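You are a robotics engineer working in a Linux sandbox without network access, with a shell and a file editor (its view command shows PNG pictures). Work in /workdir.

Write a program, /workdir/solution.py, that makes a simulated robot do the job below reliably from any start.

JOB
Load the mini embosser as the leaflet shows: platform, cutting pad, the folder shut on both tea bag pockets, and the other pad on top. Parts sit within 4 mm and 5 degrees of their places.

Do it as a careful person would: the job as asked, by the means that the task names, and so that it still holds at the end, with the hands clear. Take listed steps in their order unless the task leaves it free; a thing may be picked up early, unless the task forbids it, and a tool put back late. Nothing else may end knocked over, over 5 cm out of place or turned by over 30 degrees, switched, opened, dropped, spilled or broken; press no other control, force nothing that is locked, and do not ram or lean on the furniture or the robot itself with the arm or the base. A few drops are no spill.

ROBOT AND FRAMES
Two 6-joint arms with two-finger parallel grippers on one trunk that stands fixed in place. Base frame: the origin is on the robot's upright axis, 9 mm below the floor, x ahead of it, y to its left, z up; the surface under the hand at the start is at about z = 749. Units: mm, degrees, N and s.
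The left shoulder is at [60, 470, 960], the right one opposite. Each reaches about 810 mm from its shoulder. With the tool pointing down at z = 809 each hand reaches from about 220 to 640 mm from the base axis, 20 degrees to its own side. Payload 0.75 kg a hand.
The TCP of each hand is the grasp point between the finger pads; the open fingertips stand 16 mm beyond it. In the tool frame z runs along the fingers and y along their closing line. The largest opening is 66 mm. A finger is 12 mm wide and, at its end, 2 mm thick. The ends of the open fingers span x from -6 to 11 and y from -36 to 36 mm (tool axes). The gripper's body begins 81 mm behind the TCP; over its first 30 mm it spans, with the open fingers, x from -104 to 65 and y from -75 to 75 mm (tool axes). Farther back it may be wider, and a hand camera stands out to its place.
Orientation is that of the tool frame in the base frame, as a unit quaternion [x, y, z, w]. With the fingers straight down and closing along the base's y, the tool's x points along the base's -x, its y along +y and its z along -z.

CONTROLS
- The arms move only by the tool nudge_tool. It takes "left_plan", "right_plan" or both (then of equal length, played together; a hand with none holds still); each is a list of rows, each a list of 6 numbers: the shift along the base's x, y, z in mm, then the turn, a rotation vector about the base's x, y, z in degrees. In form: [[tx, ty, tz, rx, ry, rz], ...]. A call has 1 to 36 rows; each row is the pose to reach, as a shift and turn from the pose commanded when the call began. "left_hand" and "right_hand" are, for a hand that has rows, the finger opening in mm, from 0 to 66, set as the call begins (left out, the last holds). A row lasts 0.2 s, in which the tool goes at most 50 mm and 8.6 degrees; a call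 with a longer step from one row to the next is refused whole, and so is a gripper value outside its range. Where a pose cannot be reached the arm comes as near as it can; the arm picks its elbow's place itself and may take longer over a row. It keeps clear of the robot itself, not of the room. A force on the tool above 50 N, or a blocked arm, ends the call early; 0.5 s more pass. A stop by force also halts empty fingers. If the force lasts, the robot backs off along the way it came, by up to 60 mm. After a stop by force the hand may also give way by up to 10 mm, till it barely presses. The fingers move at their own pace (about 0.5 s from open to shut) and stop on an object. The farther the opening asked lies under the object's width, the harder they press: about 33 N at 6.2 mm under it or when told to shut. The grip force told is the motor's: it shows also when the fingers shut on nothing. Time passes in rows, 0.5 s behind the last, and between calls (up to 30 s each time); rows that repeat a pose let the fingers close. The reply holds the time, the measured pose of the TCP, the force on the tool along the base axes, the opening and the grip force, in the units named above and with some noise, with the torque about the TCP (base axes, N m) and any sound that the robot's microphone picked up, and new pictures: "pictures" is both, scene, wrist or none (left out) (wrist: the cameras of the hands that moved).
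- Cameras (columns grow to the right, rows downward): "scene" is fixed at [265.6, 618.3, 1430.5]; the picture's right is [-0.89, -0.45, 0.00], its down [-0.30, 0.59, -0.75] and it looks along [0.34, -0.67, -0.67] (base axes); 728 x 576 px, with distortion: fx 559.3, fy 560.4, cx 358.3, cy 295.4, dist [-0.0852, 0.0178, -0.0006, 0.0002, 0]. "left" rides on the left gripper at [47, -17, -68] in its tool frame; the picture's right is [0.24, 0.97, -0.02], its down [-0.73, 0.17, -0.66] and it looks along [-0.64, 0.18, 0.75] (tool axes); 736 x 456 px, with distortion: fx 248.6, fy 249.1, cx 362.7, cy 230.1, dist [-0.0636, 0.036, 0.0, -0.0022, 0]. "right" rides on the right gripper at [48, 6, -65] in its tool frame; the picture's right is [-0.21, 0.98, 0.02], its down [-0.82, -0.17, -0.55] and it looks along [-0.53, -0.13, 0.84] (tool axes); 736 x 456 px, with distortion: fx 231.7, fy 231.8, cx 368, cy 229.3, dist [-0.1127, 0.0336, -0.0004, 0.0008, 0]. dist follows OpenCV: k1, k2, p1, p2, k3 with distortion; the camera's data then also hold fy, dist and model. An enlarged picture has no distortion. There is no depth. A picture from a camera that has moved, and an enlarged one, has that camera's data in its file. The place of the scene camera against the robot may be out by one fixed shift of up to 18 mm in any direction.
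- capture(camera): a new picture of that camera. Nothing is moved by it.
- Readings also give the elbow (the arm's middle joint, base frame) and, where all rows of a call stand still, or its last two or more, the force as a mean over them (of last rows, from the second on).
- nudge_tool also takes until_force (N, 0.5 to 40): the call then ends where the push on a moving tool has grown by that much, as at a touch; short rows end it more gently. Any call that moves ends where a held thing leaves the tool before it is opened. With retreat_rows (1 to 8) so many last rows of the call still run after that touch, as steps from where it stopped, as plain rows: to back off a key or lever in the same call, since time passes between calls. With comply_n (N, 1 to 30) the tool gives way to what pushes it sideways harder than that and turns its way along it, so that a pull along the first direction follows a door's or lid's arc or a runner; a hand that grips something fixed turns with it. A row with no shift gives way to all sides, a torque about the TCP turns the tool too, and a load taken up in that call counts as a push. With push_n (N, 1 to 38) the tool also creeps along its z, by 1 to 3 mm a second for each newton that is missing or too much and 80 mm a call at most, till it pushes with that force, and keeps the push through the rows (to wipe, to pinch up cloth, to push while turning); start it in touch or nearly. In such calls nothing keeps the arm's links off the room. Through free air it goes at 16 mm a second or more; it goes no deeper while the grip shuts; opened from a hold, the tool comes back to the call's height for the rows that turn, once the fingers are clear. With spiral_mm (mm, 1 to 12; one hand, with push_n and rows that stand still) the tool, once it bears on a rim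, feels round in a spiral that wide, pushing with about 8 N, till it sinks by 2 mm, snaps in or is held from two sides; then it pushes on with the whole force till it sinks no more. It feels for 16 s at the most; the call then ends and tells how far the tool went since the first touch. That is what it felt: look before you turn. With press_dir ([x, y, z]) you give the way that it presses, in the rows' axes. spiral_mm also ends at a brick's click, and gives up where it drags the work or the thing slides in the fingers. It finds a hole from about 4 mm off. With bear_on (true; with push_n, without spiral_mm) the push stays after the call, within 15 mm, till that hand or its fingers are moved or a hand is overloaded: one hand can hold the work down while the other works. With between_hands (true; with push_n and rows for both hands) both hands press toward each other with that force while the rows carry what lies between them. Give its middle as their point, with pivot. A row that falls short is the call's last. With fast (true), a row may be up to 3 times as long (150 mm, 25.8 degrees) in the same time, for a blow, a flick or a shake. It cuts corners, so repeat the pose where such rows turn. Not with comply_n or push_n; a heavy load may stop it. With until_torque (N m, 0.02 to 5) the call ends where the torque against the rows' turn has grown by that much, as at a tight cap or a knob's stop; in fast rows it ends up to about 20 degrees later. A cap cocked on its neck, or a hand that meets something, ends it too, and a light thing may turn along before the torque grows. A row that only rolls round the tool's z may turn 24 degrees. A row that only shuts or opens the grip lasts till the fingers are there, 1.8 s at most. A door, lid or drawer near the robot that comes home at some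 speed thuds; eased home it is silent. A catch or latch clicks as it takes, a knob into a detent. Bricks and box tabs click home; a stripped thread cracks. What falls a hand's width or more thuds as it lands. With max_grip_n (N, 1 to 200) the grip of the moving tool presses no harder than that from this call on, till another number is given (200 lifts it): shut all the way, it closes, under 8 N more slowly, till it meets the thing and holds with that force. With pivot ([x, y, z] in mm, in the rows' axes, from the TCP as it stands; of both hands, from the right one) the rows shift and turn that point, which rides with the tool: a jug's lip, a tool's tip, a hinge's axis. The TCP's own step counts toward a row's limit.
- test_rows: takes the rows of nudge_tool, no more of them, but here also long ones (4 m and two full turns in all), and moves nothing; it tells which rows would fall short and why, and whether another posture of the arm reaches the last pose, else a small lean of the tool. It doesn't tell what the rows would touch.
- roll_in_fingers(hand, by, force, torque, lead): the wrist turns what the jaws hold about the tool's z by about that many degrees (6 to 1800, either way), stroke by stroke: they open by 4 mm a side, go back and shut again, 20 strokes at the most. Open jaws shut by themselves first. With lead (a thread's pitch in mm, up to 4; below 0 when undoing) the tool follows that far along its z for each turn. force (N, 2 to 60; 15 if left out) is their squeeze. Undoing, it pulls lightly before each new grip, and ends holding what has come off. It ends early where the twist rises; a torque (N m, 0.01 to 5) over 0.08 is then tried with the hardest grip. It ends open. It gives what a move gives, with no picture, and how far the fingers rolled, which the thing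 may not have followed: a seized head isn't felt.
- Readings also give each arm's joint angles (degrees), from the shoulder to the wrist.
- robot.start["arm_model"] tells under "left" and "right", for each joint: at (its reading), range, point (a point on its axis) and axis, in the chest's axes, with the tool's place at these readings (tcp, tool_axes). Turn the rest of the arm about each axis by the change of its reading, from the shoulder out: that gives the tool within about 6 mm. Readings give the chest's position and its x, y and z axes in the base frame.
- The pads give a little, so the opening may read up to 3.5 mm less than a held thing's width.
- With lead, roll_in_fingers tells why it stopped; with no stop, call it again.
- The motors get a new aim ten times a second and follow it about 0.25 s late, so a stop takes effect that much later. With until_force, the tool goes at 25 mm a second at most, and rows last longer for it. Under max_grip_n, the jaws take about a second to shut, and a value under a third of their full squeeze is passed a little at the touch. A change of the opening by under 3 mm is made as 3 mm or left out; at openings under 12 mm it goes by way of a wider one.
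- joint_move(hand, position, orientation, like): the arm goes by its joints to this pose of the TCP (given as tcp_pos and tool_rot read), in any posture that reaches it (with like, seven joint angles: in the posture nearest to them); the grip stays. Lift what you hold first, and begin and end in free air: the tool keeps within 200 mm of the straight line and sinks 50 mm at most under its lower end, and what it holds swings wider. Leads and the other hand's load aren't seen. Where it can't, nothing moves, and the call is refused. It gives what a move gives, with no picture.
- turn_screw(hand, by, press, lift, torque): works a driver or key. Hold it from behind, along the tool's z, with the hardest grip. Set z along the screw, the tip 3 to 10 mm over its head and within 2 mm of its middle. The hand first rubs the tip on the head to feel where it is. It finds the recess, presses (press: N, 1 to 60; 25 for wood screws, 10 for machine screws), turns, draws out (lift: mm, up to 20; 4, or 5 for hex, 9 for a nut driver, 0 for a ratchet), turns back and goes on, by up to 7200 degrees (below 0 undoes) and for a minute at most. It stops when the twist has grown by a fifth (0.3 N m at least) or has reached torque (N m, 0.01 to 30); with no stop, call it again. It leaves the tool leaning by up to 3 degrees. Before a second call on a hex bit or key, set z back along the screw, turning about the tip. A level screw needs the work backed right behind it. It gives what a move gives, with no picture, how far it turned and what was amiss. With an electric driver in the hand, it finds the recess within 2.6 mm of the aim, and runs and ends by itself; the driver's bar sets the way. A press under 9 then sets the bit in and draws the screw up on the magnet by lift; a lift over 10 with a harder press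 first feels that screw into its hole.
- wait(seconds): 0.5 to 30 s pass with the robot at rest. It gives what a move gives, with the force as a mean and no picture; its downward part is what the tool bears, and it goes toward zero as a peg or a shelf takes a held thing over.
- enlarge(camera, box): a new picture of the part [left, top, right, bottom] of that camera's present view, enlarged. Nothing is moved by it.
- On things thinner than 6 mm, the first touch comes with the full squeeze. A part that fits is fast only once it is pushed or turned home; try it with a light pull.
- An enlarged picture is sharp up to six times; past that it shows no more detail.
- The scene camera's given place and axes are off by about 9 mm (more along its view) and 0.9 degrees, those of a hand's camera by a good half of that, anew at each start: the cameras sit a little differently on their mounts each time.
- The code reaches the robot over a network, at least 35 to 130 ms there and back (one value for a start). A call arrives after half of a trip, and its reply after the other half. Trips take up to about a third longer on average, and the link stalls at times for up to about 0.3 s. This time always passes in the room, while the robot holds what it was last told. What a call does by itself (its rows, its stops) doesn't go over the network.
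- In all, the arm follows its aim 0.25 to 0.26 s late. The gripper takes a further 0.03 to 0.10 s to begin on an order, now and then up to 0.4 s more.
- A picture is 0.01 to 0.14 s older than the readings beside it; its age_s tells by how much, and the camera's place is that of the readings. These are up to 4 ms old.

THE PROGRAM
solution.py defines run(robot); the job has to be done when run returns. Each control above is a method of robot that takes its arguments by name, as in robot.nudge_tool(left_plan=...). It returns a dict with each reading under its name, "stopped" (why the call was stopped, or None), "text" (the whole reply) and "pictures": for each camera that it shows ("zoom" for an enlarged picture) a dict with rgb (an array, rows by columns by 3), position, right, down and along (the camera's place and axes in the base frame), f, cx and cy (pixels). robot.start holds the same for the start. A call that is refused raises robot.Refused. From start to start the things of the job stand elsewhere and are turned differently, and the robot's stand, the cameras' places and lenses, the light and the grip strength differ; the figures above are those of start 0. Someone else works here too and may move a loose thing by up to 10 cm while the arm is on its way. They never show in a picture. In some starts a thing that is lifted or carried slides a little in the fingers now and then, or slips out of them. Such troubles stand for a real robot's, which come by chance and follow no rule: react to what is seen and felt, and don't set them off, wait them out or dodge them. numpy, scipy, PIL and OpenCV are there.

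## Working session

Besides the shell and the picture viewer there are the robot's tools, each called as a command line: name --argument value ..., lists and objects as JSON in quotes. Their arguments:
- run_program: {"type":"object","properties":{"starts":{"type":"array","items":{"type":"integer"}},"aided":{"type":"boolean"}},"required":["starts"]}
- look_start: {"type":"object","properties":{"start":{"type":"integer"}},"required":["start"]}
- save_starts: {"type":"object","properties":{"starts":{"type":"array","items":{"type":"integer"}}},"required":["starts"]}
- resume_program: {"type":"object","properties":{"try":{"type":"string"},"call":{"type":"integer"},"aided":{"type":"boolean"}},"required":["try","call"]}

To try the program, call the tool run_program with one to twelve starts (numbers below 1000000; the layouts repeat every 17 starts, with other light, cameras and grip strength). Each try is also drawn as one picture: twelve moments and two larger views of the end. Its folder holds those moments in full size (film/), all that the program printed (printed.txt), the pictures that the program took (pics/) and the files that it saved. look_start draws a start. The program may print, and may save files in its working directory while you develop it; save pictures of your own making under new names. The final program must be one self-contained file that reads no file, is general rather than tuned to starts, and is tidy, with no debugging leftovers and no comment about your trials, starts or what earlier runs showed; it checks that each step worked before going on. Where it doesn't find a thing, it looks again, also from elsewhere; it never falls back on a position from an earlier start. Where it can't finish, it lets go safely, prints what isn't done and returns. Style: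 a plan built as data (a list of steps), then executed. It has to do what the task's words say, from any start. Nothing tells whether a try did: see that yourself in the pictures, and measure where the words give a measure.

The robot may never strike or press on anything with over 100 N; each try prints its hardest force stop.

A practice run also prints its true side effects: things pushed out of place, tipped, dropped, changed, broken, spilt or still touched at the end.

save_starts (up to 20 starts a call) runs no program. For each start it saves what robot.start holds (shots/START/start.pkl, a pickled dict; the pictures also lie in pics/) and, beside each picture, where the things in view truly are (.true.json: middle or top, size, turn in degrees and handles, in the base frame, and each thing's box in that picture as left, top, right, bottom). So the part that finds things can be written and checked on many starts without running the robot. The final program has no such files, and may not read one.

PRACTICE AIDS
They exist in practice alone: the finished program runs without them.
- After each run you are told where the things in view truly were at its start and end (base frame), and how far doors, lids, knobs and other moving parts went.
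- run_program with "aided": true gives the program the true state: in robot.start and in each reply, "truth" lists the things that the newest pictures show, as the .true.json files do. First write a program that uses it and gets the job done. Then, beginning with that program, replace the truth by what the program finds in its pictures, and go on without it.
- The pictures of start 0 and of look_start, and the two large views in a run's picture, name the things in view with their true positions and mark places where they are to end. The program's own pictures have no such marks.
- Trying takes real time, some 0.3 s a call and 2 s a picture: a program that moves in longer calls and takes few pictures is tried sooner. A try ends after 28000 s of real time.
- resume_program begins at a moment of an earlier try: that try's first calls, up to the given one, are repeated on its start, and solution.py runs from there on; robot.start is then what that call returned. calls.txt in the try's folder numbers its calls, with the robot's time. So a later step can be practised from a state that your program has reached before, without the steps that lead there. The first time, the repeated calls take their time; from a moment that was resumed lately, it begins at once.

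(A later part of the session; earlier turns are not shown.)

```bash
cd /workdir && sed -n 981,1512p solution.py
```

```text
# ---------------------------------------------------------------- finding the parts

class Kind(NamedTuple):
    """A flat part. Its pose is that of the middle of its top, with x along its length."""
    name: str
    length: float
    width: float
    thickness: float
    corner: float       # how much of each edge is lost to its corners
    shade: tuple        # the range of its brightness, as the log of a multiple of the board's
    opacity: float = 1.0
    sense: int = 0      # 1 if it is always brighter than what lies round it
    green: bool = False
    bends: bool = False


PLATFORM = Kind("platform", 146, 58, 13.5, 3, (.15, 3))
PAD = Kind("cutting pad", 146, 58, 3, 7, (0, .5), .45, bends=True)
FOLDER = Kind("folder", 132, 57.4, 2, 2, (.45, 3), .9, sense=1)
SHUT_FOLDER = Kind("shut folder", 132, 56, 6, 2, (0, 3))
FLAP = Kind("flap", 132, 56, 2, 2, (0, 3), .4)
POCKET = Kind("pocket", 57.7, 43.8, 1, 2, (-1, 3), green=True, bends=True)
HINGE = (0.0, 27.8, 1.0)


def flap_pose(folder, angle):
    """The flap's inner face when it stands open by that angle."""
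    return folder @ pose(HINGE, rot((180 - angle, 0, 0))) @ pose((0, 28.5, -1))


def outline(kind, frame, eye, bow=0.0):
    """Probes round a part as seen from the eye: its far, near, right and left edge."""
    eye, probes = carry(inv(frame), eye), []
    half = np.array([kind.length, kind.width, 0]) / 2
    for out in np.array([(0, 1, 0), (0, -1, 0), (1, 0, 0), (-1, 0, 0)]):
        along = np.abs(out[[1, 0, 2]]) * half
        edge = stroke(out * half - along, out * half + along, out, 3.5, kind.corner)
        if (eye - out * half) @ out > 0:
            edge[::1 if kind.thickness < 5 else 2, :, 2] -= kind.thickness
        edge[..., 2] -= kind.bends * bow * np.abs(edge[..., 0] / half[0]) ** 1.6
        probes.append(edge)
    return [carry(frame, edge) for edge in probes]


def fit_part(views, kind, frame, doubt, reaches=(7, 4, 3), edges=3, faint=0):
    """A part's pose fitted to at least so many of its edges, and how well they bear it out, from 0 to 1.

    The doubt is that of its shift and turn in its own axes, and of its bow. So many faint edges do not count.
    A green part is first fitted by its colour, as its print has edges too.
    """
    def probes(step, view):
        return np.vstack(outline(kind, frame @ moved(np.eye(4), step[:6]), view.frame[:3, 3], step[6]))

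    step, doubt = np.zeros(7), np.maximum(doubt, .01)
    if kind.green:
        tinted = [view.showing(view.in_green) for view in views]
        step, reaches = fit_edges(tinted, probes, step, doubt, (18, 12, 8, 5, 3), 1, .05)[0], (3, 3)
    if kind is FOLDER:
        views = [view.showing(view.seamless) for view in views]
    step, _, met, seen = fit_edges(views, probes, step, doubt, reaches, kind.sense)
    ends = np.cumsum([len(edge) for edge in outline(kind, frame, frame[:3, 3])])[:-1]
    shares = sorted(hits.sum() / tries.sum() for hits, tries in zip(np.split(met, ends), np.split(seen, ends))
                    if tries.sum() > 5)[faint:]
    return frame @ moved(np.eye(4), step[:6]), (shares[0] + np.mean(shares)) / 2 if len(shares) >= edges else 0.0


class Chart:
    """Several views laid together on a level plane: edge directions, and colours against the board's."""

    CELL = 2.0

    def __init__(self, views, middle, half):
        self.corner = np.array([middle[0] - half[0], middle[1] - half[1], middle[2]])
        total = count = 0
        for view in views:
            fine, valid = view.from_above(pose(middle), *half, self.CELL / 2)
            plain = cv2.morphologyEx(np.log(fine + 12), cv2.MORPH_OPEN, np.ones((4, 4), np.uint8), anchor=(1, 1))
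            plain = cv2.GaussianBlur(np.roll(plain, (1, 1), (0, 1)), (0, 0), 1.3)[::2, ::2]
            valid = cv2.erode(valid.astype(np.uint8), np.ones((9, 9), np.uint8))[::2, ::2, None]
            down, right = np.gradient(plain, axis=(0, 1))
            twice = ((right + 1j * down) ** 2).mean(2)
            twice /= np.abs(twice) + .022 ** 2
            total = total + np.dstack([twice.real, twice.imag, plain - view.ground()]) * valid
            count = count + valid.astype(np.float32)
        mean = (total / np.maximum(count, 1)).astype(np.float32)
        self.edges, self.colour, self.valid = mean[..., :2], mean[..., 2:], count[..., 0] > 0

    def matches(self, kind):
        """Where the colour is the part's."""
        shade = self.colour.mean(2)
        green = self.colour[..., 1] - self.colour[..., 0] > .25
        return (shade > kind.shade[0]) & (shade < kind.shade[1]) & (green == kind.green)

    def candidates(self, kind, count):
        """The likeliest level poses of a part."""
        size = int(np.hypot(kind.length, kind.width) / 2 / self.CELL) + 2
        grid = lattice(size * self.CELL, size * self.CELL, self.CELL)[..., :2]
        colour = np.where(self.valid, self.matches(kind), .5).astype(np.float32)
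        yaws, scores = np.arange(-90, 90, 3), []
        for yaw in yaws:
            x, y = np.moveaxis(np.abs(grid @ rot((0, 0, yaw))[:2, :2]) - (kind.length / 2, kind.width / 2), 2, 0)
            facing = self.edges @ rot((0, 0, 2 * yaw))[:2, 0].astype(np.float32)
            terms = [(np.where(self.valid, np.maximum(sign * facing, 0) ** 2, .2).astype(np.float32),
                      np.exp(-.5 * (across / 1.3) ** 2) * (along < -kind.corner))
                     for sign, across, along in ((1, x, y), (-1, y, x))] + [(colour, (x < -2) & (y < -2))]
            scores.append(np.prod([cv2.filter2D(image, -1, (mask / mask.sum()).astype(np.float32))
                                   for image, mask in terms], 0))
        best, turn = np.max(scores, 0) * self.valid, np.argmax(scores, 0)
        for _ in range(count):
            row, col = np.unravel_index(best.argmax(), best.shape)
            yield flat(*(self.corner + np.array([col, row, 0]) * self.CELL), yaws[turn[row, col]])
            cv2.circle(best, (int(col), int(row)), int(.3 * kind.width / self.CELL), 0, -1)


def surface(views, frame, half_x, half_y):
    """A patch's brightness against the board's, its greenness, and how much print it bears, in the views that show it best."""
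    patches, found = [view.from_above(frame, half_x, half_y, .8) for view in views], []
    enough = max(.3, *(.6 * valid.mean() for _, valid in patches))
    for view, (colours, valid) in zip(views, patches):
        if valid.mean() > enough:
            colours = np.log(colours + 12) - view.ground()
            grey = cv2.blur(colours.mean(2), (2, 2))
            ink = cv2.morphologyEx(grey, cv2.MORPH_BLACKHAT, np.ones((1, 9), np.uint8))
            found.append((np.median(grey[valid]), np.median((colours[..., 1] - colours[..., 0])[valid]),
                          np.percentile(ink[valid], 70)))
    return np.median(found, 0) if found else np.full(3, np.nan)


def end_contrast(views, kind, frame):
    """By how much a part is brighter or greener than what lies beyond the less distinct of its ends."""
    steps = []
    for way in (frame, frame @ flat(0, 0, 0, 180)):
        inner, outer = (surface(views, way @ pose((kind.length / 2 + side, 0, 0)), 3, kind.width / 2 - 8) for side in (-5, 5))
        steps.append((inner - outer)[:2].max())
    return np.nan_to_num(steps, nan=1.0).min()


def flap_contrast(views, folder, angle):
    """How plainly the flap's free edges show where they would be at that angle, from 0 to 1."""
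    steps = [0.0]
    for view in views:
        far, _, right, left = outline(FLAP, flap_pose(folder, angle), view.frame[:3, 3])
        slopes, _, _, seen = edge_profiles(view, np.vstack([far, right, left]), 3)
        steps += list(np.minimum(norm(slopes.sum(1) / 4)[seen] / .25, 1))
    return float(np.mean(steps))


def identify(views, kind, frame):
    """The pose turned the right way round if what lies there looks like that part, or None.

    The platform's title and the folder's flap are on the +y side, a pocket's notch is at its +x end.
    """
    shade, green, _ = surface(views, frame, kind.length / 2 - 4, kind.width / 2 - 4)
    if not kind.shade[0] < shade < kind.shade[1] or (green > .25) != kind.green:
        return None
    ways = sorted((frame, frame @ flat(0, 0, 0, 180)), key=lambda way: abs(yaw_of(way)))
    if kind is POCKET:
        signs = [-surface(views, way @ pose((22, 0, 0)), 4, 14)[1] for way in ways]
        return ways[np.argmax(signs)] if np.ptp(signs) > .15 else None
    titles = [surface(views, way @ pose((0, 15.5, 0)), 54, 4)[2] for way in ways]
    if (np.ptp(titles) > .07) != (kind is PLATFORM):
        return None
    if kind is FOLDER:
        flaps = [flap_contrast(views, way, 180) for way in ways]
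        return ways[np.argmax(flaps)] if np.ptp(flaps) > .15 else None
    return ways[np.argmax(titles)] if kind is PLATFORM else ways[0]


def confirm(views, kind, guess):
    """The pose of a part that lies about there, level or tipped, with its edges' score; or None."""
    edges = 3 if len(views) > 1 else 4
    frame, score = fit_part(views, kind, guess, (4, 4, 5, 0, 0, 4, 1), (9, 5, 3), edges)
    if kind.green:
        other, other_score = fit_part(views, kind, frame, (4, 4, 6, 2, 8, 4, .3), edges=edges)
        if tilt_of(other) > 6 and other_score > score - .1:
            frame, score = other, other_score
    if score < .75:
        for tip in ((0, 0, 0), (22, 0, 0), (-22, 0, 0), (0, 14, 0), (0, -14, 0)):
            other, better = fit_part(views, kind, guess @ pose((0, 0, norm(tip) / 2), rot(tip)),
                                     (8, 8, 8, 8, 8, 5, 1), (14, 9, 5, 3), edges)
            if better > score + .12:
                frame, score = other, better - .1
    score *= np.clip(end_contrast(views, kind, frame) / .15, .72 * (kind.opacity == 1), 1)      # an end may lie by a pale stick
    frame = identify(views, kind, frame) if score > .6 and frame[2, 3] > kind.thickness - 5 else None
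    return None if frame is None else (frame, score)


def search(views, kind, middle, half, levels):
    """The poses of all parts of a kind that show in a region at about these heights, the surest first."""
    guesses = (guess for level in levels for guess in Chart(views, (*middle, level), half).candidates(kind, 4))
    frames = []
    for frame, _ in sorted(filter(None, (confirm(views, kind, guess) for guess in guesses)), key=lambda pair: -pair[1]):
        if all(norm(frame[:2, 3] - other[:2, 3]) > .6 * kind.width for other in frames):
            frames.append(frame)
    return frames


def beyond(kind, points):
    """How far points of a part's frame lie outside it."""
    return (np.abs(points[..., :2]) - (kind.length / 2, kind.width / 2)).max(-1)


def best_match(image, grid, weights):
    """The shift and turn at which weights(points) gather most from an image over the grid, and how much."""
    best = (np.eye(4), 0.0)
    for yaw in np.arange(-15, 15.1, .75):
        score = cv2.filter2D(image.astype(np.float32), -1, weights(grid @ rot((0, 0, yaw))).astype(np.float32),
                             borderType=cv2.BORDER_CONSTANT)
        if score.max() > best[1]:
            best = (flat(*grid.reshape(-1, 3)[score.argmax()], yaw), float(score.max()))
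    return best


def new_layer(before, after, kind, place, pockets=()):
    """The pose of a pale layer that was laid near its place between two views from one spot, or None.

    What is overexposed in the first view may be brighter than it shows. Pockets may hide much of the layer.
    """
    half, cell = (kind.length / 2 + 30, kind.width / 2 + 24), .5
    (old, was_seen), (new, is_seen) = (view.from_above(place, *half, cell, ()) for view in (before, after))
    was_white, is_white = (cv2.dilate(image, np.ones((3, 3), np.uint8)) > 248 for image in (old, new))
    old, new = (cv2.GaussianBlur(image, (0, 0), 1.2) for image in (old, new))
    valid = cv2.erode((was_seen & is_seen).astype(np.uint8), np.ones((7, 7), np.uint8)).astype(bool)
    grid = lattice(*half, cell)
    for pocket in pockets:
        valid &= beyond(POCKET, carry(inv(pocket) @ place, grid)) > 1.5
    core = valid & (beyond(kind, grid) < (-1 if pockets else -8))
    if core.sum() < 1000:
        return None
    plain, telling = core & ~(was_white | is_white).all(-1), core & ~(was_white & is_white).all(-1)
    old *= np.median(((new + 12) / (old + 12))[valid & (beyond(kind, grid) > 8)], 0)
    veiled = old * (1 - kind.opacity)
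    veiled += np.median((new - veiled)[plain if plain.sum() > 200 and kind.opacity < .8 else core], 0)
    models = (np.where(was_white, np.maximum(model, new), model).clip(0, 255) for model in (old, veiled))
    bare, covered = (norm(np.log((new + 12) / (model + 12))) / np.sqrt(3) for model in models)

    def weights(points):
        mask = np.clip(.5 - beyond(kind, points) / cell, 0, 1)
        return mask / mask.sum()

    step, score = best_match((bare - covered) / (bare + covered + .04) * valid, grid, weights)
    return place @ step if score > .11 * max(telling.sum() / core.sum(), .4) else None


def change(before, after, plane, half_x, half_y):
    """How much the colours differ over a good part of a patch between two views from one spot."""
    (old, was_seen), (new, is_seen) = (view.from_above(plane, half_x, half_y, .8) for view in (before, after))
    step = np.abs(np.log((new + 12) / (old + 12)) - after.ground() + before.ground()).mean(2) * (was_seen & is_seen)
    return float(np.percentile(cv2.morphologyEx(step, cv2.MORPH_OPEN, np.ones((3, 3), np.uint8)), 80))


def greenness(view, plane, half, cell):
    colours, valid = view.from_above(plane, *half, cell, ())
    return cv2.GaussianBlur(np.log((colours[..., 1] + 12) / (colours[..., 0] + 12)), (0, 0), 1.2), valid


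def against_rim(outside, cell, inner, rim):
    """Weights that set a shape against its rim, from how far each point lies outside it and which points count."""
    inner, rim = np.clip(.5 - outside / cell, 0, 1) * inner, np.clip(.5 + outside / cell, 0, 1) * rim
    return inner / inner.sum() - rim / rim.sum()


def see_bed(view, guess):
    """How the embosser stands against its plan, from the lip of its green cover and from its rails; or None.

    The guess stays unless the view plainly shows otherwise. The lip's far end does not count: the flap may veil it.
    """
    half, cell, lip, end = (45, 85), .5, pose(COVER_LIP), BED_ENDS[1]
    green, valid = greenness(view, guess @ lip, half, cell)

    def weights(points):
        front, side = points[..., 0], -points[..., 1] - RAIL_OUTER
        along, corner = (abs(front) < 4) & (abs(side + 30) < 30), (abs(side) < 8) & (abs(front + 3) < 2.5)
        return (2 * against_rim(front, cell, along, along) + against_rim(side, cell, corner, corner)) / 3

    step, score = best_match((green - np.median(green)).clip(0, .25) * valid, lattice(*half, cell), weights)
    if score < .14:
        return None
    rails = [stroke((-35, BED_V + side * RAIL_OUTER, RAIL_TOP), (end, BED_V + side * RAIL_OUTER, RAIL_TOP), (0, side, 0))
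             for side in (-1, 1)]

    def bed(shift):
        return guess @ lip @ flat(step[0, 3], shift[0], 0, shift[1]) @ inv(lip)

    starts = [(0, 0)] * bool(abs(step[1, 3]) < 4) + [(step[1, 3], yaw_of(step) + turn) for turn in (0, -2, 2)]
    for start in starts:
        shift, _, met, _ = fit_edges([view], lambda shift, _: carry(bed(shift), np.vstack(rails)), start, (2, 1.5),
                                     (6, 4, 3), 1, .15)
        miss = between(*(frame @ pose((STACK_U, BED_V, 0)) for frame in (guess, bed(shift))))[[0, 1, 5]] * (.6, 1, 1)
        if met[:len(rails[0])].mean() > .7:
            return bed(shift) if norm(miss) > 1.7 else guess
    return guess @ lip @ step @ inv(lip) if norm(step[:2, 3]) > 6 else guess


def veiled_pockets(view, place, pockets):
    """Where pockets that lay round a place have since got to, more or less together, and how green they still show."""
    half, cell = (100, 56), .5
    grid, (green, valid) = lattice(*half, cell), greenness(view, place, half, cell)
    low, high = np.percentile(green[beyond(FOLDER, grid) < 0], (20, 80))

    def weights(points):
        near = [carry(inv(pocket) @ place, points) for pocket in pockets]
        outside = np.min([beyond(POCKET, own) for own in near], 0)
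        notched = np.any([(own[..., 0] > 8) & (beyond(POCKET, own) < 0) for own in near], 0)
        return against_rim(outside, cell, ~notched, outside < 4)

    step, score = best_match((green.clip(low, high) - low) * valid, grid, weights)
    together = (place @ step @ inv(place) @ pocket for pocket in pockets)
    return [fit_part([view], POCKET, pocket, (1.5, 1.5, 0, 0, 0, 2, 0))[0] for pocket in together], score


def amid(frames):
    """The level pose halfway between two, with x from the first to the second."""
    first, second = (frame[:2, 3] for frame in frames)
    return flat(*(first + second) / 2, 0, np.degrees(np.arctan2(*(second - first)[::-1])))


def pattern(view, frame, half_x, half_y):
    """The fine pattern on a patch, at two points to the millimetre."""
    colours, valid = view.from_above(frame, half_x, half_y, .5, ())
    colours = np.log(colours + 12)
    return (cv2.GaussianBlur(colours, (0, 0), 2) - cv2.GaussianBlur(colours, (0, 0), 8)) * valid[..., None]


def slid_by(kind, before, was, after, guess):
    """How far along its length a printed part lies from a guess, by its pattern in an earlier view; or None."""
    half = kind.width / 2 - 7
    scores = cv2.matchTemplate(pattern(after, guess, 36, half + 3), pattern(before, was, 22, half), cv2.TM_CCORR_NORMED)
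    return scores.max(0).argmax() / 2 - 14 if scores.max() > .55 else None

# ---------------------------------------------------------------- looking round the board

FROM_ABOVE = (0, 12, 24, 36)        # by how much a look may come from the robot's side, the best first
HEADROOM = 31       # the least angle that a look takes in beyond its point


class Bench:
    """Both arms, what is in their way, and where the loose parts were last seen."""

    # Where each hand looks from at first, as (u, v, z, yaw, lean, roll), the postures well apart.
    ROUNDS = {"left": ((-235, -100, 130, 180, 30, 0), (-260, -60, 100, 140, 15, 0), (-235, -100, 110, 90, 10, 0),
                       (-235, -110, 100, 10, 0, 0), (-235, -100, 90, 190, 30, 15), (-235, -115, 70, 180, 35, 0)),
              "right": ((220, -50, 130, 0, 30, 0), (240, 100, 120, 0, 30, 15), (180, 20, 110, 90, 0, 0),
                        (50, 50, 130, -10, 45, 15), (-60, -100, 100, 0, 40, 10), (40, -100, 80, 0, 35, 0),
                        (220, -60, 70, 0, 42, 0))}

    def __init__(self, robot):
        self.left, self.right = Arm(robot, "left"), Arm(robot, "right")
        self.loose = defaultdict(list)      # for each kind, the poses of those that still lie about
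        self.laid = defaultdict(list)       # and of those on the stack
        self.bed = np.eye(4)    # the embosser's frame: the board's, shifted along with the embosser
        self.looks = defaultdict(list)      # at the stack, one before each step with that kind
        self.mishaps = defaultdict(int)     # with each kind; they call for more views
        self.detours = cycle(((0, 0, 0), (30, 55, 30), (-40, -25, 30)))
        self.flap_up = False
        self.holder = None      # while a part is held: the arm, where it may let go, and its least opening

    @property
    def contents(self):
        """The poses of the folder's base and of the pockets on it."""
        return self.laid[FOLDER] + self.laid[POCKET]

    def note_laid(self, kind, frame):
        self.laid[kind].append(frame)
        del self.loose[kind][:1]

    def note_shift(self, shift):
        """The folder has moved, with the pockets in it."""
        for kind in (FOLDER, POCKET):
            self.laid[kind] = [shift @ frame for frame in self.laid[kind]]

    @staticmethod
    def floor_under(kind, frame, tip, margin):
        """How low the middle between the fingers may go when they are on both sides of a part."""
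        fingers = carry(tip, [(x, side * (kind.width / 2 + out), z)
                              for (x, z), side, out in product(FINGER_END, (-1, 1), (2, 9))])
        slant = max(0, abs(tip[2, 1]) * (kind.width / 2 + 4) - .5)
        if inside(fingers * (1, 1, 0), EMBOSSER[0], 4).any():
            return max(frame[2, 3] - kind.thickness + .3, RAIL_TOP + 1) + slant
        on_stick = any(inside(fingers.clip((-np.inf, -np.inf, 1)), stick, margin).any() for stick in STICKS)
        return on_stick * STICK_TOP - .5 + slant

    def let_go(self, kind):
        """After a mishap: puts back what a hand may still hold, opens the hands and draws them back."""
        self.mishaps[kind] += 1
        if self.holder is not None:
            (arm, put_back, least), self.holder = self.holder, None
            self.loose[kind].insert(0, arm.tip)
            if arm.opening > least:
                with suppress(Trouble):
                    arm.swing(shifted(put_back, z=15), arm.tip[2, 3] + 10)
                    arm.move(put_back, step=8)
        for arm in (self.right, self.left):
            with suppress(Trouble):
                arm.jaws(min(arm.opening + 12, WIDE_OPEN))
                arm.draw_back(*((0, 0, 15) - 25 * arm.tip[:3, 2]))
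        self.park(self.left)

    def obstacles(self):
        top = max((frame[2, 3] for frames in self.laid.values() for frame in frames), default=0)
        boxes = [*EMBOSSER, LEAFLET, ((-400, -400, -50), (500, 400, 8)),
                 ((STACK_U - 73, BED_V - 29, 0), (STACK_U + 73, BED_V + 29, top))]
        if self.flap_up:
            boxes.append(((STACK_U - 68, BED_V + 25, 0), (STACK_U + 68, BED_V + 34, top + 59)))
        return boxes

    def highest(self, start, end, radius):
        """The top of the highest thing on the board within that radius of a straight way."""
        way = np.linspace(start[:2, 3], end[:2, 3], 20)
        return max(high[2] for low, high in self.obstacles()
                   if (low, high) != LEAFLET and norm(way - way.clip(low[:2], high[:2])).min() < radius)

    def fits(self, arm, tip):
        """Whether the arm can take a pose with its hand touching nothing. The robot itself goes by its readings."""
        joints = None if any(inside(carry(tip, HAND), box, 5).any() for box in self.obstacles()) else arm.posture(tip)
        return joints is not None and not any(inside(carry(hand, HAND), STAND, margin).any() for hand, margin in (
            (inv(arm.model.base) @ tip, 0), (arm.chain.forward(joints) @ pose(TIP), arm.berth)))

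    @staticmethod
    def grazes_embosser(tip, opening):
        back = np.add(FINGER_BACK, (0, opening / 2, 0))
        fingers = carry(tip, np.vstack([back, back * (1, -1, 1)])).clip((-np.inf, -np.inf, 1))
        return any(inside(fingers, box).any() for box in EMBOSSER)

    def follow_board(self, view):
        """Makes up for the loose board having been shifted, as a view of it shows."""
        found = find_camera(view, view.frame, (15, 3))
        shift = np.eye(4) if found is None else levelled(found[0] @ inv(view.frame), 0)
        if norm(shift[:2, 3]) > .9 or abs(yaw_of(shift)) > .4:
            view.frame = shift @ view.frame
            for arm in (self.left, self.right):
                arm.model.shift_board(shift)

    def travel(self, arm, goal, **options):
        """Takes an empty hand to a pose, high over whatever stands on its way."""
        here = arm.tip
        if norm(between(here, goal)[:2]) < 40 and norm(between(here, goal)[3:]) < 25 and not self.near_embosser(goal):
            return arm.move(goal, **options)
        floor = 125 if self.near_embosser(here) or self.near_embosser(goal) else 65
        if here[2, 3] < floor - 15:
            arm.draw_back(0, -10, floor - 10 - here[2, 3])
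        return arm.swing(goal, floor, **options)

    @staticmethod
    def near_embosser(frame):
        return frame[1, 3] > -10 and -260 < frame[0, 3] < 135

    def look_at(self, arm, point, farther=0.0, rolls=FROM_ABOVE):
        """A view of a point between the open fingers, from above or by one of these angles toward the robot."""
        yaw, side = (0, 1) if arm is self.right else (180, -1)
        askew = max(0, side * np.degrees(unit(arm.model.mount[:3, 3])[1]))
        for roll, lean in product(rolls, (42, 30, 15, 0)):
            axes = tip_pose((0, 0, 0), yaw, lean, side * (roll + askew))[:3, :3]
            upward = unit(axes @ arm.model.mount[:3, 3])
            height = max(55, .48 * arm.focal - 95) + farther
            if self.near_embosser(pose(point)):
                height = max(height, (122 - point[2]) / upward[2])
            ahead = np.radians(max(0, HEADROOM - arm.headroom)) * (height + norm(arm.model.mount[:3, 3]))
            goal = pose(point + upward * height - (side * ahead, 0, 0), axes)
            if self.fits(arm, goal):
                view = self.travel(arm, goal, grip=WIDE_OPEN, look=True)
                return view if norm(between(arm.tip, goal)[:3]) < 9 else arm.swing(goal, look=True)
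        raise Trouble(f"the {arm.side} hand cannot look at {np.round(point)}")

    def inspect(self, rolls=FROM_ABOVE):
        """A view of the stack in the embosser's frame; it also tells where board and embosser stand now."""
        view = self.look_at(self.right, (STACK_U, BED_V, 50.0), rolls=rolls)
        self.follow_board(view)
        if rolls == FROM_ABOVE:
            seen = see_bed(view, self.bed)
            if seen is None or norm(between(self.bed, seen)) > 8:
                seen = see_bed(self.look_at(self.right, (STACK_U + 10, BED_V, 50.0), 70), self.bed)
            if seen is None:
                raise Trouble("the embosser is not to be seen")
            self.bed = seen
        view.frame = inv(self.bed) @ view.frame
        return view

    def go_round(self, arm, detour):
        """Views of one hand's side of the board; the first round also calibrates the arm."""
        stops = [tip_pose(np.add(stop[:3], detour), *stop[3:]) for stop in self.ROUNDS[arm.side]]
        toward_middle = -np.sign(stops[0][0, 3])
        for along, across in ((60, 60), (120, 40), (40, 0), (-20, 90), (60, 130), (140, 110)):
            first = shifted(stops[0], toward_middle * along, across, 25)
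            if not arm.model.sightings and arm.posture(first) is not None:
                arm.swing(first, 150, grip=WIDE_OPEN, look=True)
        if not arm.model.sightings:
            raise Trouble(f"the {arm.side} hand's camera does not find the board")
        views = [arm.swing(stop, 125, grip=WIDE_OPEN, look=True) for stop in stops if arm.posture(stop) is not None]
        arm.model.add_fingers(views)
        return views

    def survey(self):
        """Looks over the whole board, each time from other places, and notes where the loose parts lie."""
        detour = next(self.detours)
        self.park(self.right)
        views = self.go_round(self.left, detour)
        self.park(self.left)
        self.loose[FOLDER] = self.lying(views, FOLDER, (-170, -20), (200, 180))
        views = self.go_round(self.right, detour)
        for kind in (PLATFORM, PAD, POCKET):
            self.loose[kind] = self.lying(views, kind, (110, 0), (280, 200))

    def park(self, arm):
        if arm.model.sightings:
            self.travel(arm, tip_pose((-340, -70, 180), 160, 10) if arm is self.left else tip_pose((170, -70, 170), 0, 25))

    def lying(self, views, kind, middle, half, levels=()):
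        """The parts of a kind that show in a region, but for those already laid."""
        frames = search(views, kind, middle, half, sorted({kind.thickness, max(kind.thickness, 12), *levels}))
        return [frame for frame in frames if all(norm(between(frame, other)[:2]) > 20 for other in self.laid[kind])]

    def find(self, arm, kind):
        """Goes and looks for a loose part, first where one was last seen; gives its pose and the views."""
        for again in (False, True):
            if again:
                self.survey()
            while self.loose[kind]:
                last, views = self.loose[kind][0], []
                point = np.r_[last[:2, 3], min(last[2, 3], 25)]
                levels = (30, 45) if self.near_embosser(last) else ()
                for aside, farther, half in ((0, 0, 110), (45, 20, 150), (-20, 70, 190)):
                    views.append(self.look_at(arm, point + (aside, 0, 0), farther))
                    frames = self.lying(views, kind, point[:2], (half, half), levels)
                    if frames and len(views) > self.mishaps[kind] % 3:
                        self.loose[kind][0] = min(frames, key=lambda frame: norm(frame[:2, 3] - point[:2]))
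                        return self.loose[kind][0], views
                self.loose[kind].pop(0)
        raise Missing(f"no {kind.name} is to be seen")
```

```bash
cd /workdir && cat src/j_carry.py
```

```text
# ---------------------------------------------------------------- laying a part that is held by its edges

class Grip(NamedTuple):
    """How the right hand takes a part by its long edges and lets it go again."""
    along: float        # from the part's middle toward the wrist
    depth: float        # of the fingers' heels under its top
    bite: float         # the least depth with which it is carried over the embosser
    leans: tuple
    before: float       # the openings to come with, to hold with and to let go with
    shut: float
    after: float
    force: float        # the least squeeze that shows it held
    sag: float          # of its ends, when it hangs in the fingers
    drop: float         # how high it is let go at the least
    rolls: tuple        # how far it may be tipped toward the robot then
    throw: tuple        # how far it glides on, along and across, and turns as it falls flat
    askew: tuple = (0, -4, 4)       # how far the hand may be tipped against it when taking it
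    aside: tuple = (0,)     # and how far off its middle, so that the closing jaws push it over


GRIPS = {PLATFORM: Grip(7, 7.5, 4, (42, 30, 15), WIDE_OPEN, 50, WIDE_OPEN, 10, 4, 1, (0, 4, 8, 12), (-.4, -.3, 0),
                        (0, 4, -4, 8, -8)),
         PAD: Grip(4, 11, 2, (42, 30), WIDE_OPEN, 57.2, WIDE_OPEN, .8, 10, 5, (0, 4, 8, 12, 16), (-.9, -.2, 0)),
         POCKET: Grip(2, 6, 4, (35, 42, 27, 20, 10), 54, 42.2, 47, 0, 0, 3, (30, 34), (.3, 2.7, 0),
                      (0, 6, -6), (0, 4, -4, 8, -8))}
CLEARANCE = 2.5     # of the fingers' heels over what lies under a part as it is let go
LIGHTLY, FIRMLY = 3.5, 6.5      # how far under a surface the fingers aim to rest on it
LEAST_PUSH = .55
PUSH_LOW = .4       # how far under the middle of its thickness a part is pushed
BACK_OFF = pose((0, 0, -23))
SQUASH = 4.5        # the most that the jaws read under the width of a part that they hold


def grasp(grip, lean):
    """The tip's pose in the part's frame."""
    return tip_pose((grip.along * lean / grip.leans[0], 0, -grip.depth), 0, lean) @ inv(pose(HEEL))


def tipped(kind, frame, roll):
    """A part's pose tipped up about its near edge."""
    return frame @ pose((0, -kind.width / 2, 0), rot((roll, 0, 0))) @ pose((0, kind.width / 2, 0))


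def overlap(kind, frame, other_kind, other, margin):
    points = carry(inv(other) @ frame, lattice(kind.length / 2, kind.width / 2, 2))[..., :2]
    return bool((np.abs(points) < (other_kind.length / 2 + margin, other_kind.width / 2 + margin)).all(-1).any())


def covered(kind, frame, boxes, margin):
    """Those of the boxes that a part reaches over."""
    points = carry(levelled(frame, STICK_TOP / 2), lattice(kind.length / 2, kind.width / 2, 2))
    return {box for box in boxes if inside(points, box, margin).any()}


def way_to_stack(kind, lying, end):
    """A part's poses from the board: lifted, level beside the embosser, and over its end."""
    grip = GRIPS[kind]
    aside = (165, 0) if lying[0, 3] > 110 and lying[1, 3] > 20 else (25, -105)
    height = grip.drop + grip.sag + 8
    lift = end[2, 3] + height - lying[2, 3] if covered(kind, lying, EMBOSSER, 30) else 20 + grip.sag
    return shifted(lying, z=lift), shifted(levelled(end), *aside, height), shifted(end, 8, z=height)


def free_spots(bench, kind, lying):
    """Where a part may be set down on the board, its stands first."""
    others = [(other, frame) for other, frames in bench.loose.items() for frame in frames
              if other is not kind or norm(between(frame, lying)[:2]) > 30]
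    stands = [flat(u, v, STICK_TOP + kind.thickness) for u, v, _, _ in STANDS.get(kind.name, ())]
    bare = [flat(u, v, kind.thickness) for u, v in ((255, 80), (55, -25), (-120, -55), (220, -48), (255, 120))]
    spots = sorted(stands, key=lambda stand: norm(between(stand, lying)[:2]))
    spots += [spot for spot in bare if not covered(kind, spot, STICKS, 5)]
    return [spot for spot in spots if not any(overlap(kind, spot, other, frame, 10) for other, frame in others)]


def choose_way(bench, kind, lying, place):
    """The grasp, the tip's pose for it and where the part is let go.

    If no grasp serves at both ends, that is a free spot on the board where it can be taken anew.
    None if it cannot be taken at all.
    """
    arm, grip = bench.right, GRIPS[kind]

    def fits(tip, rise):
        return bench.fits(arm, tip) and arm.posture(shifted(tip, z=rise)) is not None

    short = place @ inv(flat(*grip.throw[:2], 0, grip.throw[2]))
    direct = [(lean, tipped(kind, short, roll)) for roll, lean in product(grip.rolls, grip.leans)]
    by_a_spot = [(lean, spot) for spot in free_spots(bench, kind, lying) for lean in (0, -12)]
    for askew, aside, (lean, end) in (way for ends in (direct, by_a_spot) for way in product(grip.askew, grip.aside, ends)):
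        held = grasp(grip, lean)
        first = lying @ pose(held[:3, 3] + (0, aside, 0), rot((askew, 0, 0)) @ held[:3, :3])
        bite = max(lying[2, 3], kind.thickness) - bench.floor_under(kind, lying, first, 1.5)
        if bite < (grip.bite if lean > 0 else min(grip.bite, kind.thickness)) or bench.grazes_embosser(first, grip.before):
            continue
        if (lean <= 0 or abs(yaw_of(lying)) < 100) and fits(first, 35) and fits(end @ held, grip.drop + 10):
            if lean <= 0 or arm.can_pass(first, *(stop @ held for stop in way_to_stack(kind, lying, end))):
                return held, first, end
    return None


def seen_again(views, kind, frame):
    """A part's pose bettered by these views, the last of which has to show it still there."""
    loose = 3 * (tilt_of(frame) > 4)
    by_all, agreement = fit_part(views, kind, frame, (1.5, 1.5, 2.5, loose, loose, 1.5, 1), (12, 7, 4, 3))
    for guess in (by_all, frame) if agreement > .6 else (frame,):
        now, score = fit_part(views[-1:], kind, guess, (3, 3, .7, 0, 0, 3, 1 + loose), edges=2)
        if score > .5 and guess is by_all and norm(between(guess, now)) < 1.5:
            return by_all
    if score < .5:
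        raise Trouble(f"the {kind.name} is no longer where it was")
    del views[:-1]
    return now


def holds(arm, kind):
    return kind.width - SQUASH < arm.opening < kind.width + 2 and abs(arm.squeeze) >= GRIPS[kind].force


def check_grip(arm, kind):
    if not holds(arm, kind):
        raise Trouble(f"the fingers do not hold the {kind.name}")


def take(bench, kind, lying, views, held, first):
    """Grips a part, looking at it again on the way down; gives the grasp as it came out, the last view and the part in it."""
    arm, grip = bench.right, GRIPS[kind]
    aim = inv(lying) @ first
    opening = min(grip.before + 2 * abs(aim[1, 3]), WIDE_OPEN)
    bench.travel(arm, shifted(first, z=35), grip=opening)
    for height in (grip.depth + 16, grip.depth + 5):
        arm.move(shifted(lying @ aim, z=height), step=10)
        if height < grip.depth + 10:
            arm.settle(shifted(lying @ aim, z=height), (2, 1, 2))
        view = arm.look()
        if views:
            views.append(view)
            lying = seen_again(views, kind, lying)
    goal = lying @ aim
    floor = bench.floor_under(kind, lying, goal, -.5)
    goal = shifted(goal, z=max(0, floor - carry(goal, HEEL)[2]))
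    arm.move(goal, step=5)
    for overrun in (1.2, 1.2, 3, 3, 3):
        arm.settle(goal, (2, 1, .7), tries=4)
        arm.jaws(grip.shut)
        if holds(arm, kind) and arm.opening > grip.shut - overrun:
            break
        arm.jaws(opening)
    if arm.opening < grip.shut - .7:
        arm.jaws(arm.opening)       # else the jaws would open again by their least step
    check_grip(arm, kind)
    bench.holder = arm, shifted(arm.tip, z=grip.depth + 1), kind.width - SQUASH
    return shifted(held, *between(aim, inv(lying) @ arm.tip)[:3] * (1, 0, 1)), (view, lying)


def in_hand(arm, view, kind, held, seen):
    """The grasp as the view shows it, after any slide in the fingers."""
    check_grip(arm, kind)
    part = view.tip @ inv(held)
    slid = slid_by(kind, *seen, view, part) if kind.opacity == 1 else 0.0
    if slid is None and kind.green and not surface([view], part, 14, 14)[1] > .25:
        raise Trouble(f"the {kind.name} is not in the hand")
    return shifted(held, -(slid or 0.0))


def lay(bench, step, lying=None):
    """Brings a part to its place, from the board or from where it lies amiss on the stack."""
    arm, kind, grip, views = bench.right, step.kind, GRIPS[step.kind], []
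    if lying is None:
        lying, views = bench.find(arm, kind)
    for _ in range(3):
        way = choose_way(bench, kind, lying, step.place)
        if way is not None or not views:
            break
        drag_clear(bench, kind, lying)
        lying, views = bench.find(arm, kind)
    if way is None and views:
        raise Trouble(f"the {kind.name} lies where it cannot be taken")
    if way is None:
        return slide(bench, step, lying)
    (held, seen), end = take(bench, kind, lying, views, *way[:2]), way[2]
    onto_stack = bench.near_embosser(end)
    lifted, beside, over = way_to_stack(kind, arm.tip @ inv(held), end)
    if not views:
        arm.move(shifted(arm.tip, z=6 + grip.sag), step=6)
    elif onto_stack:
        for stop in (lifted, beside):
            held = in_hand(arm, arm.move(stop @ held, step=15, look=True), kind, held, seen)
        arm.move(over @ held, step=12)
    else:
        height = bench.highest(lying, end, kind.length / 2 + 20) + kind.thickness + grip.sag + 8
        held = in_hand(arm, arm.move(shifted(arm.tip, z=height - lying[2, 3]), step=15, look=True), kind, held, seen)
        arm.swing(shifted(end @ held, z=height - end[2, 3]))
    depth = -carry(held, HEEL)[2]       # a tipped part glides down the near finger by that much
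    goal = shifted(end @ held, v=(grip.depth - depth) * end[2, 1], z=max(grip.drop, CLEARANCE + depth - kind.thickness))
    arm.move(shifted(goal, z=7), step=10)
    arm.settle(shifted(goal, z=7), (2, .8, 2), tries=4)
    slid = between(held, in_hand(arm, arm.look(), kind, held, seen))
    goal = moved(goal, slid * (norm(slid) > 1))
    arm.move(goal, step=5)
    arm.settle(goal, tries=4, spare=1)
    arm.jaws(grip.after)
    bench.holder = None
    arm.draw_back(8, -tilt_of(end) / 2, 25)
    if not onto_stack:
        bench.loose[kind][0] = end
        lay(bench, step)


def push(bench, kind, ways, opening):
    """Pushes a part slowly by its edge. Each way gives the tip's poses above the part, beside it and at the end."""
    arm = bench.right
    above, beside, end = first_of(poses for poses in ways if arm.can_pass(*poses))
    bench.travel(arm, above, grip=opening, look=True)
    arm.settle(above, (2, 1, 3), tries=2)
    arm.move(beside, step=8)
    arm.settle(beside, (2, 1, .1 * kind.thickness + .25))
    arm.move(end, step=1.5)
    if between(arm.tip, end) @ unit(between(beside, end)) > .4:
        arm.move(end, step=1.5)
    arm.move(beside, step=3)
    arm.draw_back(8, 0, 25)


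def push_across(bench, kind, lying, way, along):
    """Pushes a flat part sideways at one point of its length, with the other finger over or beside the stack."""
    side, depth = -np.sign(way), kind.thickness / 2 + PUSH_LOW
    opening, near_rolls, far_rolls = (12, (20, 30, 38), ()) if bench.flap_up else (WIDE_OPEN, (16, 24), (-6, 0, 4, 8, 12))
    other_is_clear = carry(inv(bench.bed) @ lying, (along, 0, 0))[1] < BED_V + 3

    def at(v, z, lean, roll):
        heel = lying @ tip_pose((along, side * kind.width / 2 + v, z), 0, lean, roll)
        return heel @ inv(shifted(pose(HEEL), v=side * opening / 2))

    ways = ((at(3 * side, 20, lean, roll + 4), at(3 * side, -depth, lean, roll), at(way, -depth, lean, roll))
            for roll, lean in product(far_rolls if side > 0 else near_rolls, (42, 30, 50))
            if side * roll <= 0 or other_is_clear)
    push(bench, kind, ways, opening)


def push_inward(bench, kind, lying, way):
    """Pushes a flat part toward the housing with the slanting ends of the shut fingers."""
    depth = kind.thickness / 2 + PUSH_LOW

    def at(u, z, lean, roll):
        return lying @ tip_pose((kind.length / 2 + depth / np.tan(np.radians(lean)) + u, 0, z), 0, lean, roll) @ inv(pose(HEEL))

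    ways = ((at(4, 20, lean, roll + 4), at(4, -depth, lean, roll), at(way, -depth, lean, roll))
            for roll, lean in product((0, 6, 12), (42, 50)) if not bench.flap_up)
    push(bench, kind, ways, 0)


def push_home(bench, kind, lying, place):
    """Pushes a part toward its place, inward or else across; gives where the fingers have left it, or None.

    Pushed inward, it may swerve, so it has to be looked at again. Pushed sideways a third of its length
    from the middle, it turns about the opposite point.
    """
    way, left = .85 * between(lying, place), None
    ends = sorted(((way[1] + along * np.radians(way[5]), along) for along in (kind.length / 3, -kind.length / 3)),
                  key=lambda end: -abs(end[0]))
    if -way[0] > max(LEAST_PUSH, abs(ends[0][0]) / 2):
        with suppress(OutOfReach):
            push_inward(bench, kind, lying, way[0])
            return shifted(lying, way[0])
    with suppress(OutOfReach):
        for far, along in ends:
            if abs(far) > LEAST_PUSH:
                push_across(bench, kind, lying, far, along)
                left = lying = moved(lying, (0, far / 2, 0, 0, 0, np.degrees(far / 2 / along)))
    return left


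def drag(bench, arm, lying, way, press=FIRMLY):
    """Slides a flat part by that way with the fingertips resting on its middle."""
    yaws = (-75, -30, 0, 30, 55) if arm is bench.right else (180, 150, 210, 120)
    holds = (tip_pose(lying[:3, 3], yaw, lean) @ inv(pose(HEEL)) for yaw, lean in product(yaws, (30, 42)))
    hold = first_of(hold for hold in holds if all(bench.fits(arm, end) and not bench.grazes_embosser(end, 20)
                                                  for end in (hold, shifted(hold, *way), shifted(hold @ BACK_OFF, z=5))))
    bench.travel(arm, shifted(hold @ BACK_OFF, z=5), grip=12)
    arm.move(shifted(hold, z=4), step=8)
    arm.settle(shifted(hold, z=4), (3, 3, 1.2))
    above = arm.tip
    for depth in (press, press + 1.5, press + 3):
        arm.press(shifted(hold, *between(hold, above)[:2], -depth))
        if arm.tip[2, 3] < hold[2, 3] + .6:
            break
    goal = aim = shifted(arm.tip, *between(arm.tip, above)[:2] / 2 + way, -depth)
    for attempt in range(6):
        arm.press(aim)
        miss = between(arm.tip, goal)[:2]
        aim = shifted(aim, *.6 * miss)
        if norm(miss) < .6 + .15 * attempt or norm(between(goal, aim)) > 14:
            break
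    arm.move(shifted(arm.tip, z=6), shifted(arm.tip @ BACK_OFF, z=5), step=6)


def slide(bench, step, lying):
    """Pushes a part to its place by its edges where that serves, as dragging it may take along what lies under it."""
    way = between(lying, step.place)
    outward, across, turn = way[[0, 1, 5]] / step.leeway
    if outward > max(abs(across), abs(turn)) or abs(way[1]) > 6 or push_home(bench, step.kind, lying, step.place) is None:
        drag(bench, bench.right, lying, way[:2], LIGHTLY)


def drag_clear(bench, kind, lying):
    """Slides a part that cannot be taken away from the embosser, or else toward the hand's side of the board."""
    spot = lying[:2, 3]
    away = spot - (np.clip(spot[0], *BED_ENDS), BED_V)
    if norm(away) > 130 or spot[1] > BED_V:
        away = np.subtract((220, 60) if spot[1] > BED_V else (120, -50), spot)
    under = covered(kind, lying, STICKS + EMBOSSER, -2)
    ways = (far * rot((0, 0, side * turn))[:2, :2] @ unit(away)
            for turn, far, side in product(range(0, 181, 30), (35, 22), (1, -1)))
    way = first_of(way for way in ways
                   if all(covered(kind, shifted(lying, *way * share), STICKS + EMBOSSER, 0) <= under for share in (.5, 1)))
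    drag(bench, bench.right, lying, way, FIRMLY + .4 * kind.thickness)
    bench.loose[kind][0] = shifted(levelled(lying, kind.thickness if tilt_of(lying) > 6 else None), *way)


def square_up(bench, step):
    """Lines the layers up between the jaws.

    Each finger first pushes slowly from its side, as a knock would make the pockets slide in the folder.
    """
    arm, edge, platform = bench.right, PLATFORM.width / 2 + .7, bench.bed @ PLATFORM_PLACE

    def way(along, least_roll, lean):
        depth = least_roll / 3 - 1.7
        heels = ((16, -1, -edge - 9, 25), (16, -1, -edge - 9, -1.5), (16, -1, -edge, -1.5),
                 *((least_roll, 1, v, depth) for v in (WIDE_OPEN - edge, edge, WIDE_OPEN / 2)))
        return [platform @ tip_pose((along, v, z), 0, lean, roll) @ inv(shifted(pose(HEEL), v=side * WIDE_OPEN / 2))
                for roll, side, v, z in heels]

    choice = first_of(choice for choice in product((0, 15, 30), (0, 4, 8), (42, 50)) if arm.can_pass(*way(*choice)))
    above, beside, *pushes, centred = way(*choice)
    bench.travel(arm, above, grip=WIDE_OPEN, look=True)
    arm.move(beside, step=8)
    arm.settle(beside, (3, 1, 1), tries=4)
    arm.move(*pushes, centred, step=3, turn=2.5)
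    arm.settle(centred, (3, .7, 1))
    arm.jaws(PLATFORM.width + .2 + choice[1] / 4, max_grip_n=SOFT_GRIP)     # jaws that are rolled would pinch the stack
    arm.jaws(WIDE_OPEN, max_grip_n=FULL_GRIP)
    arm.draw_back(8, -choice[1] / 2, 30)
```

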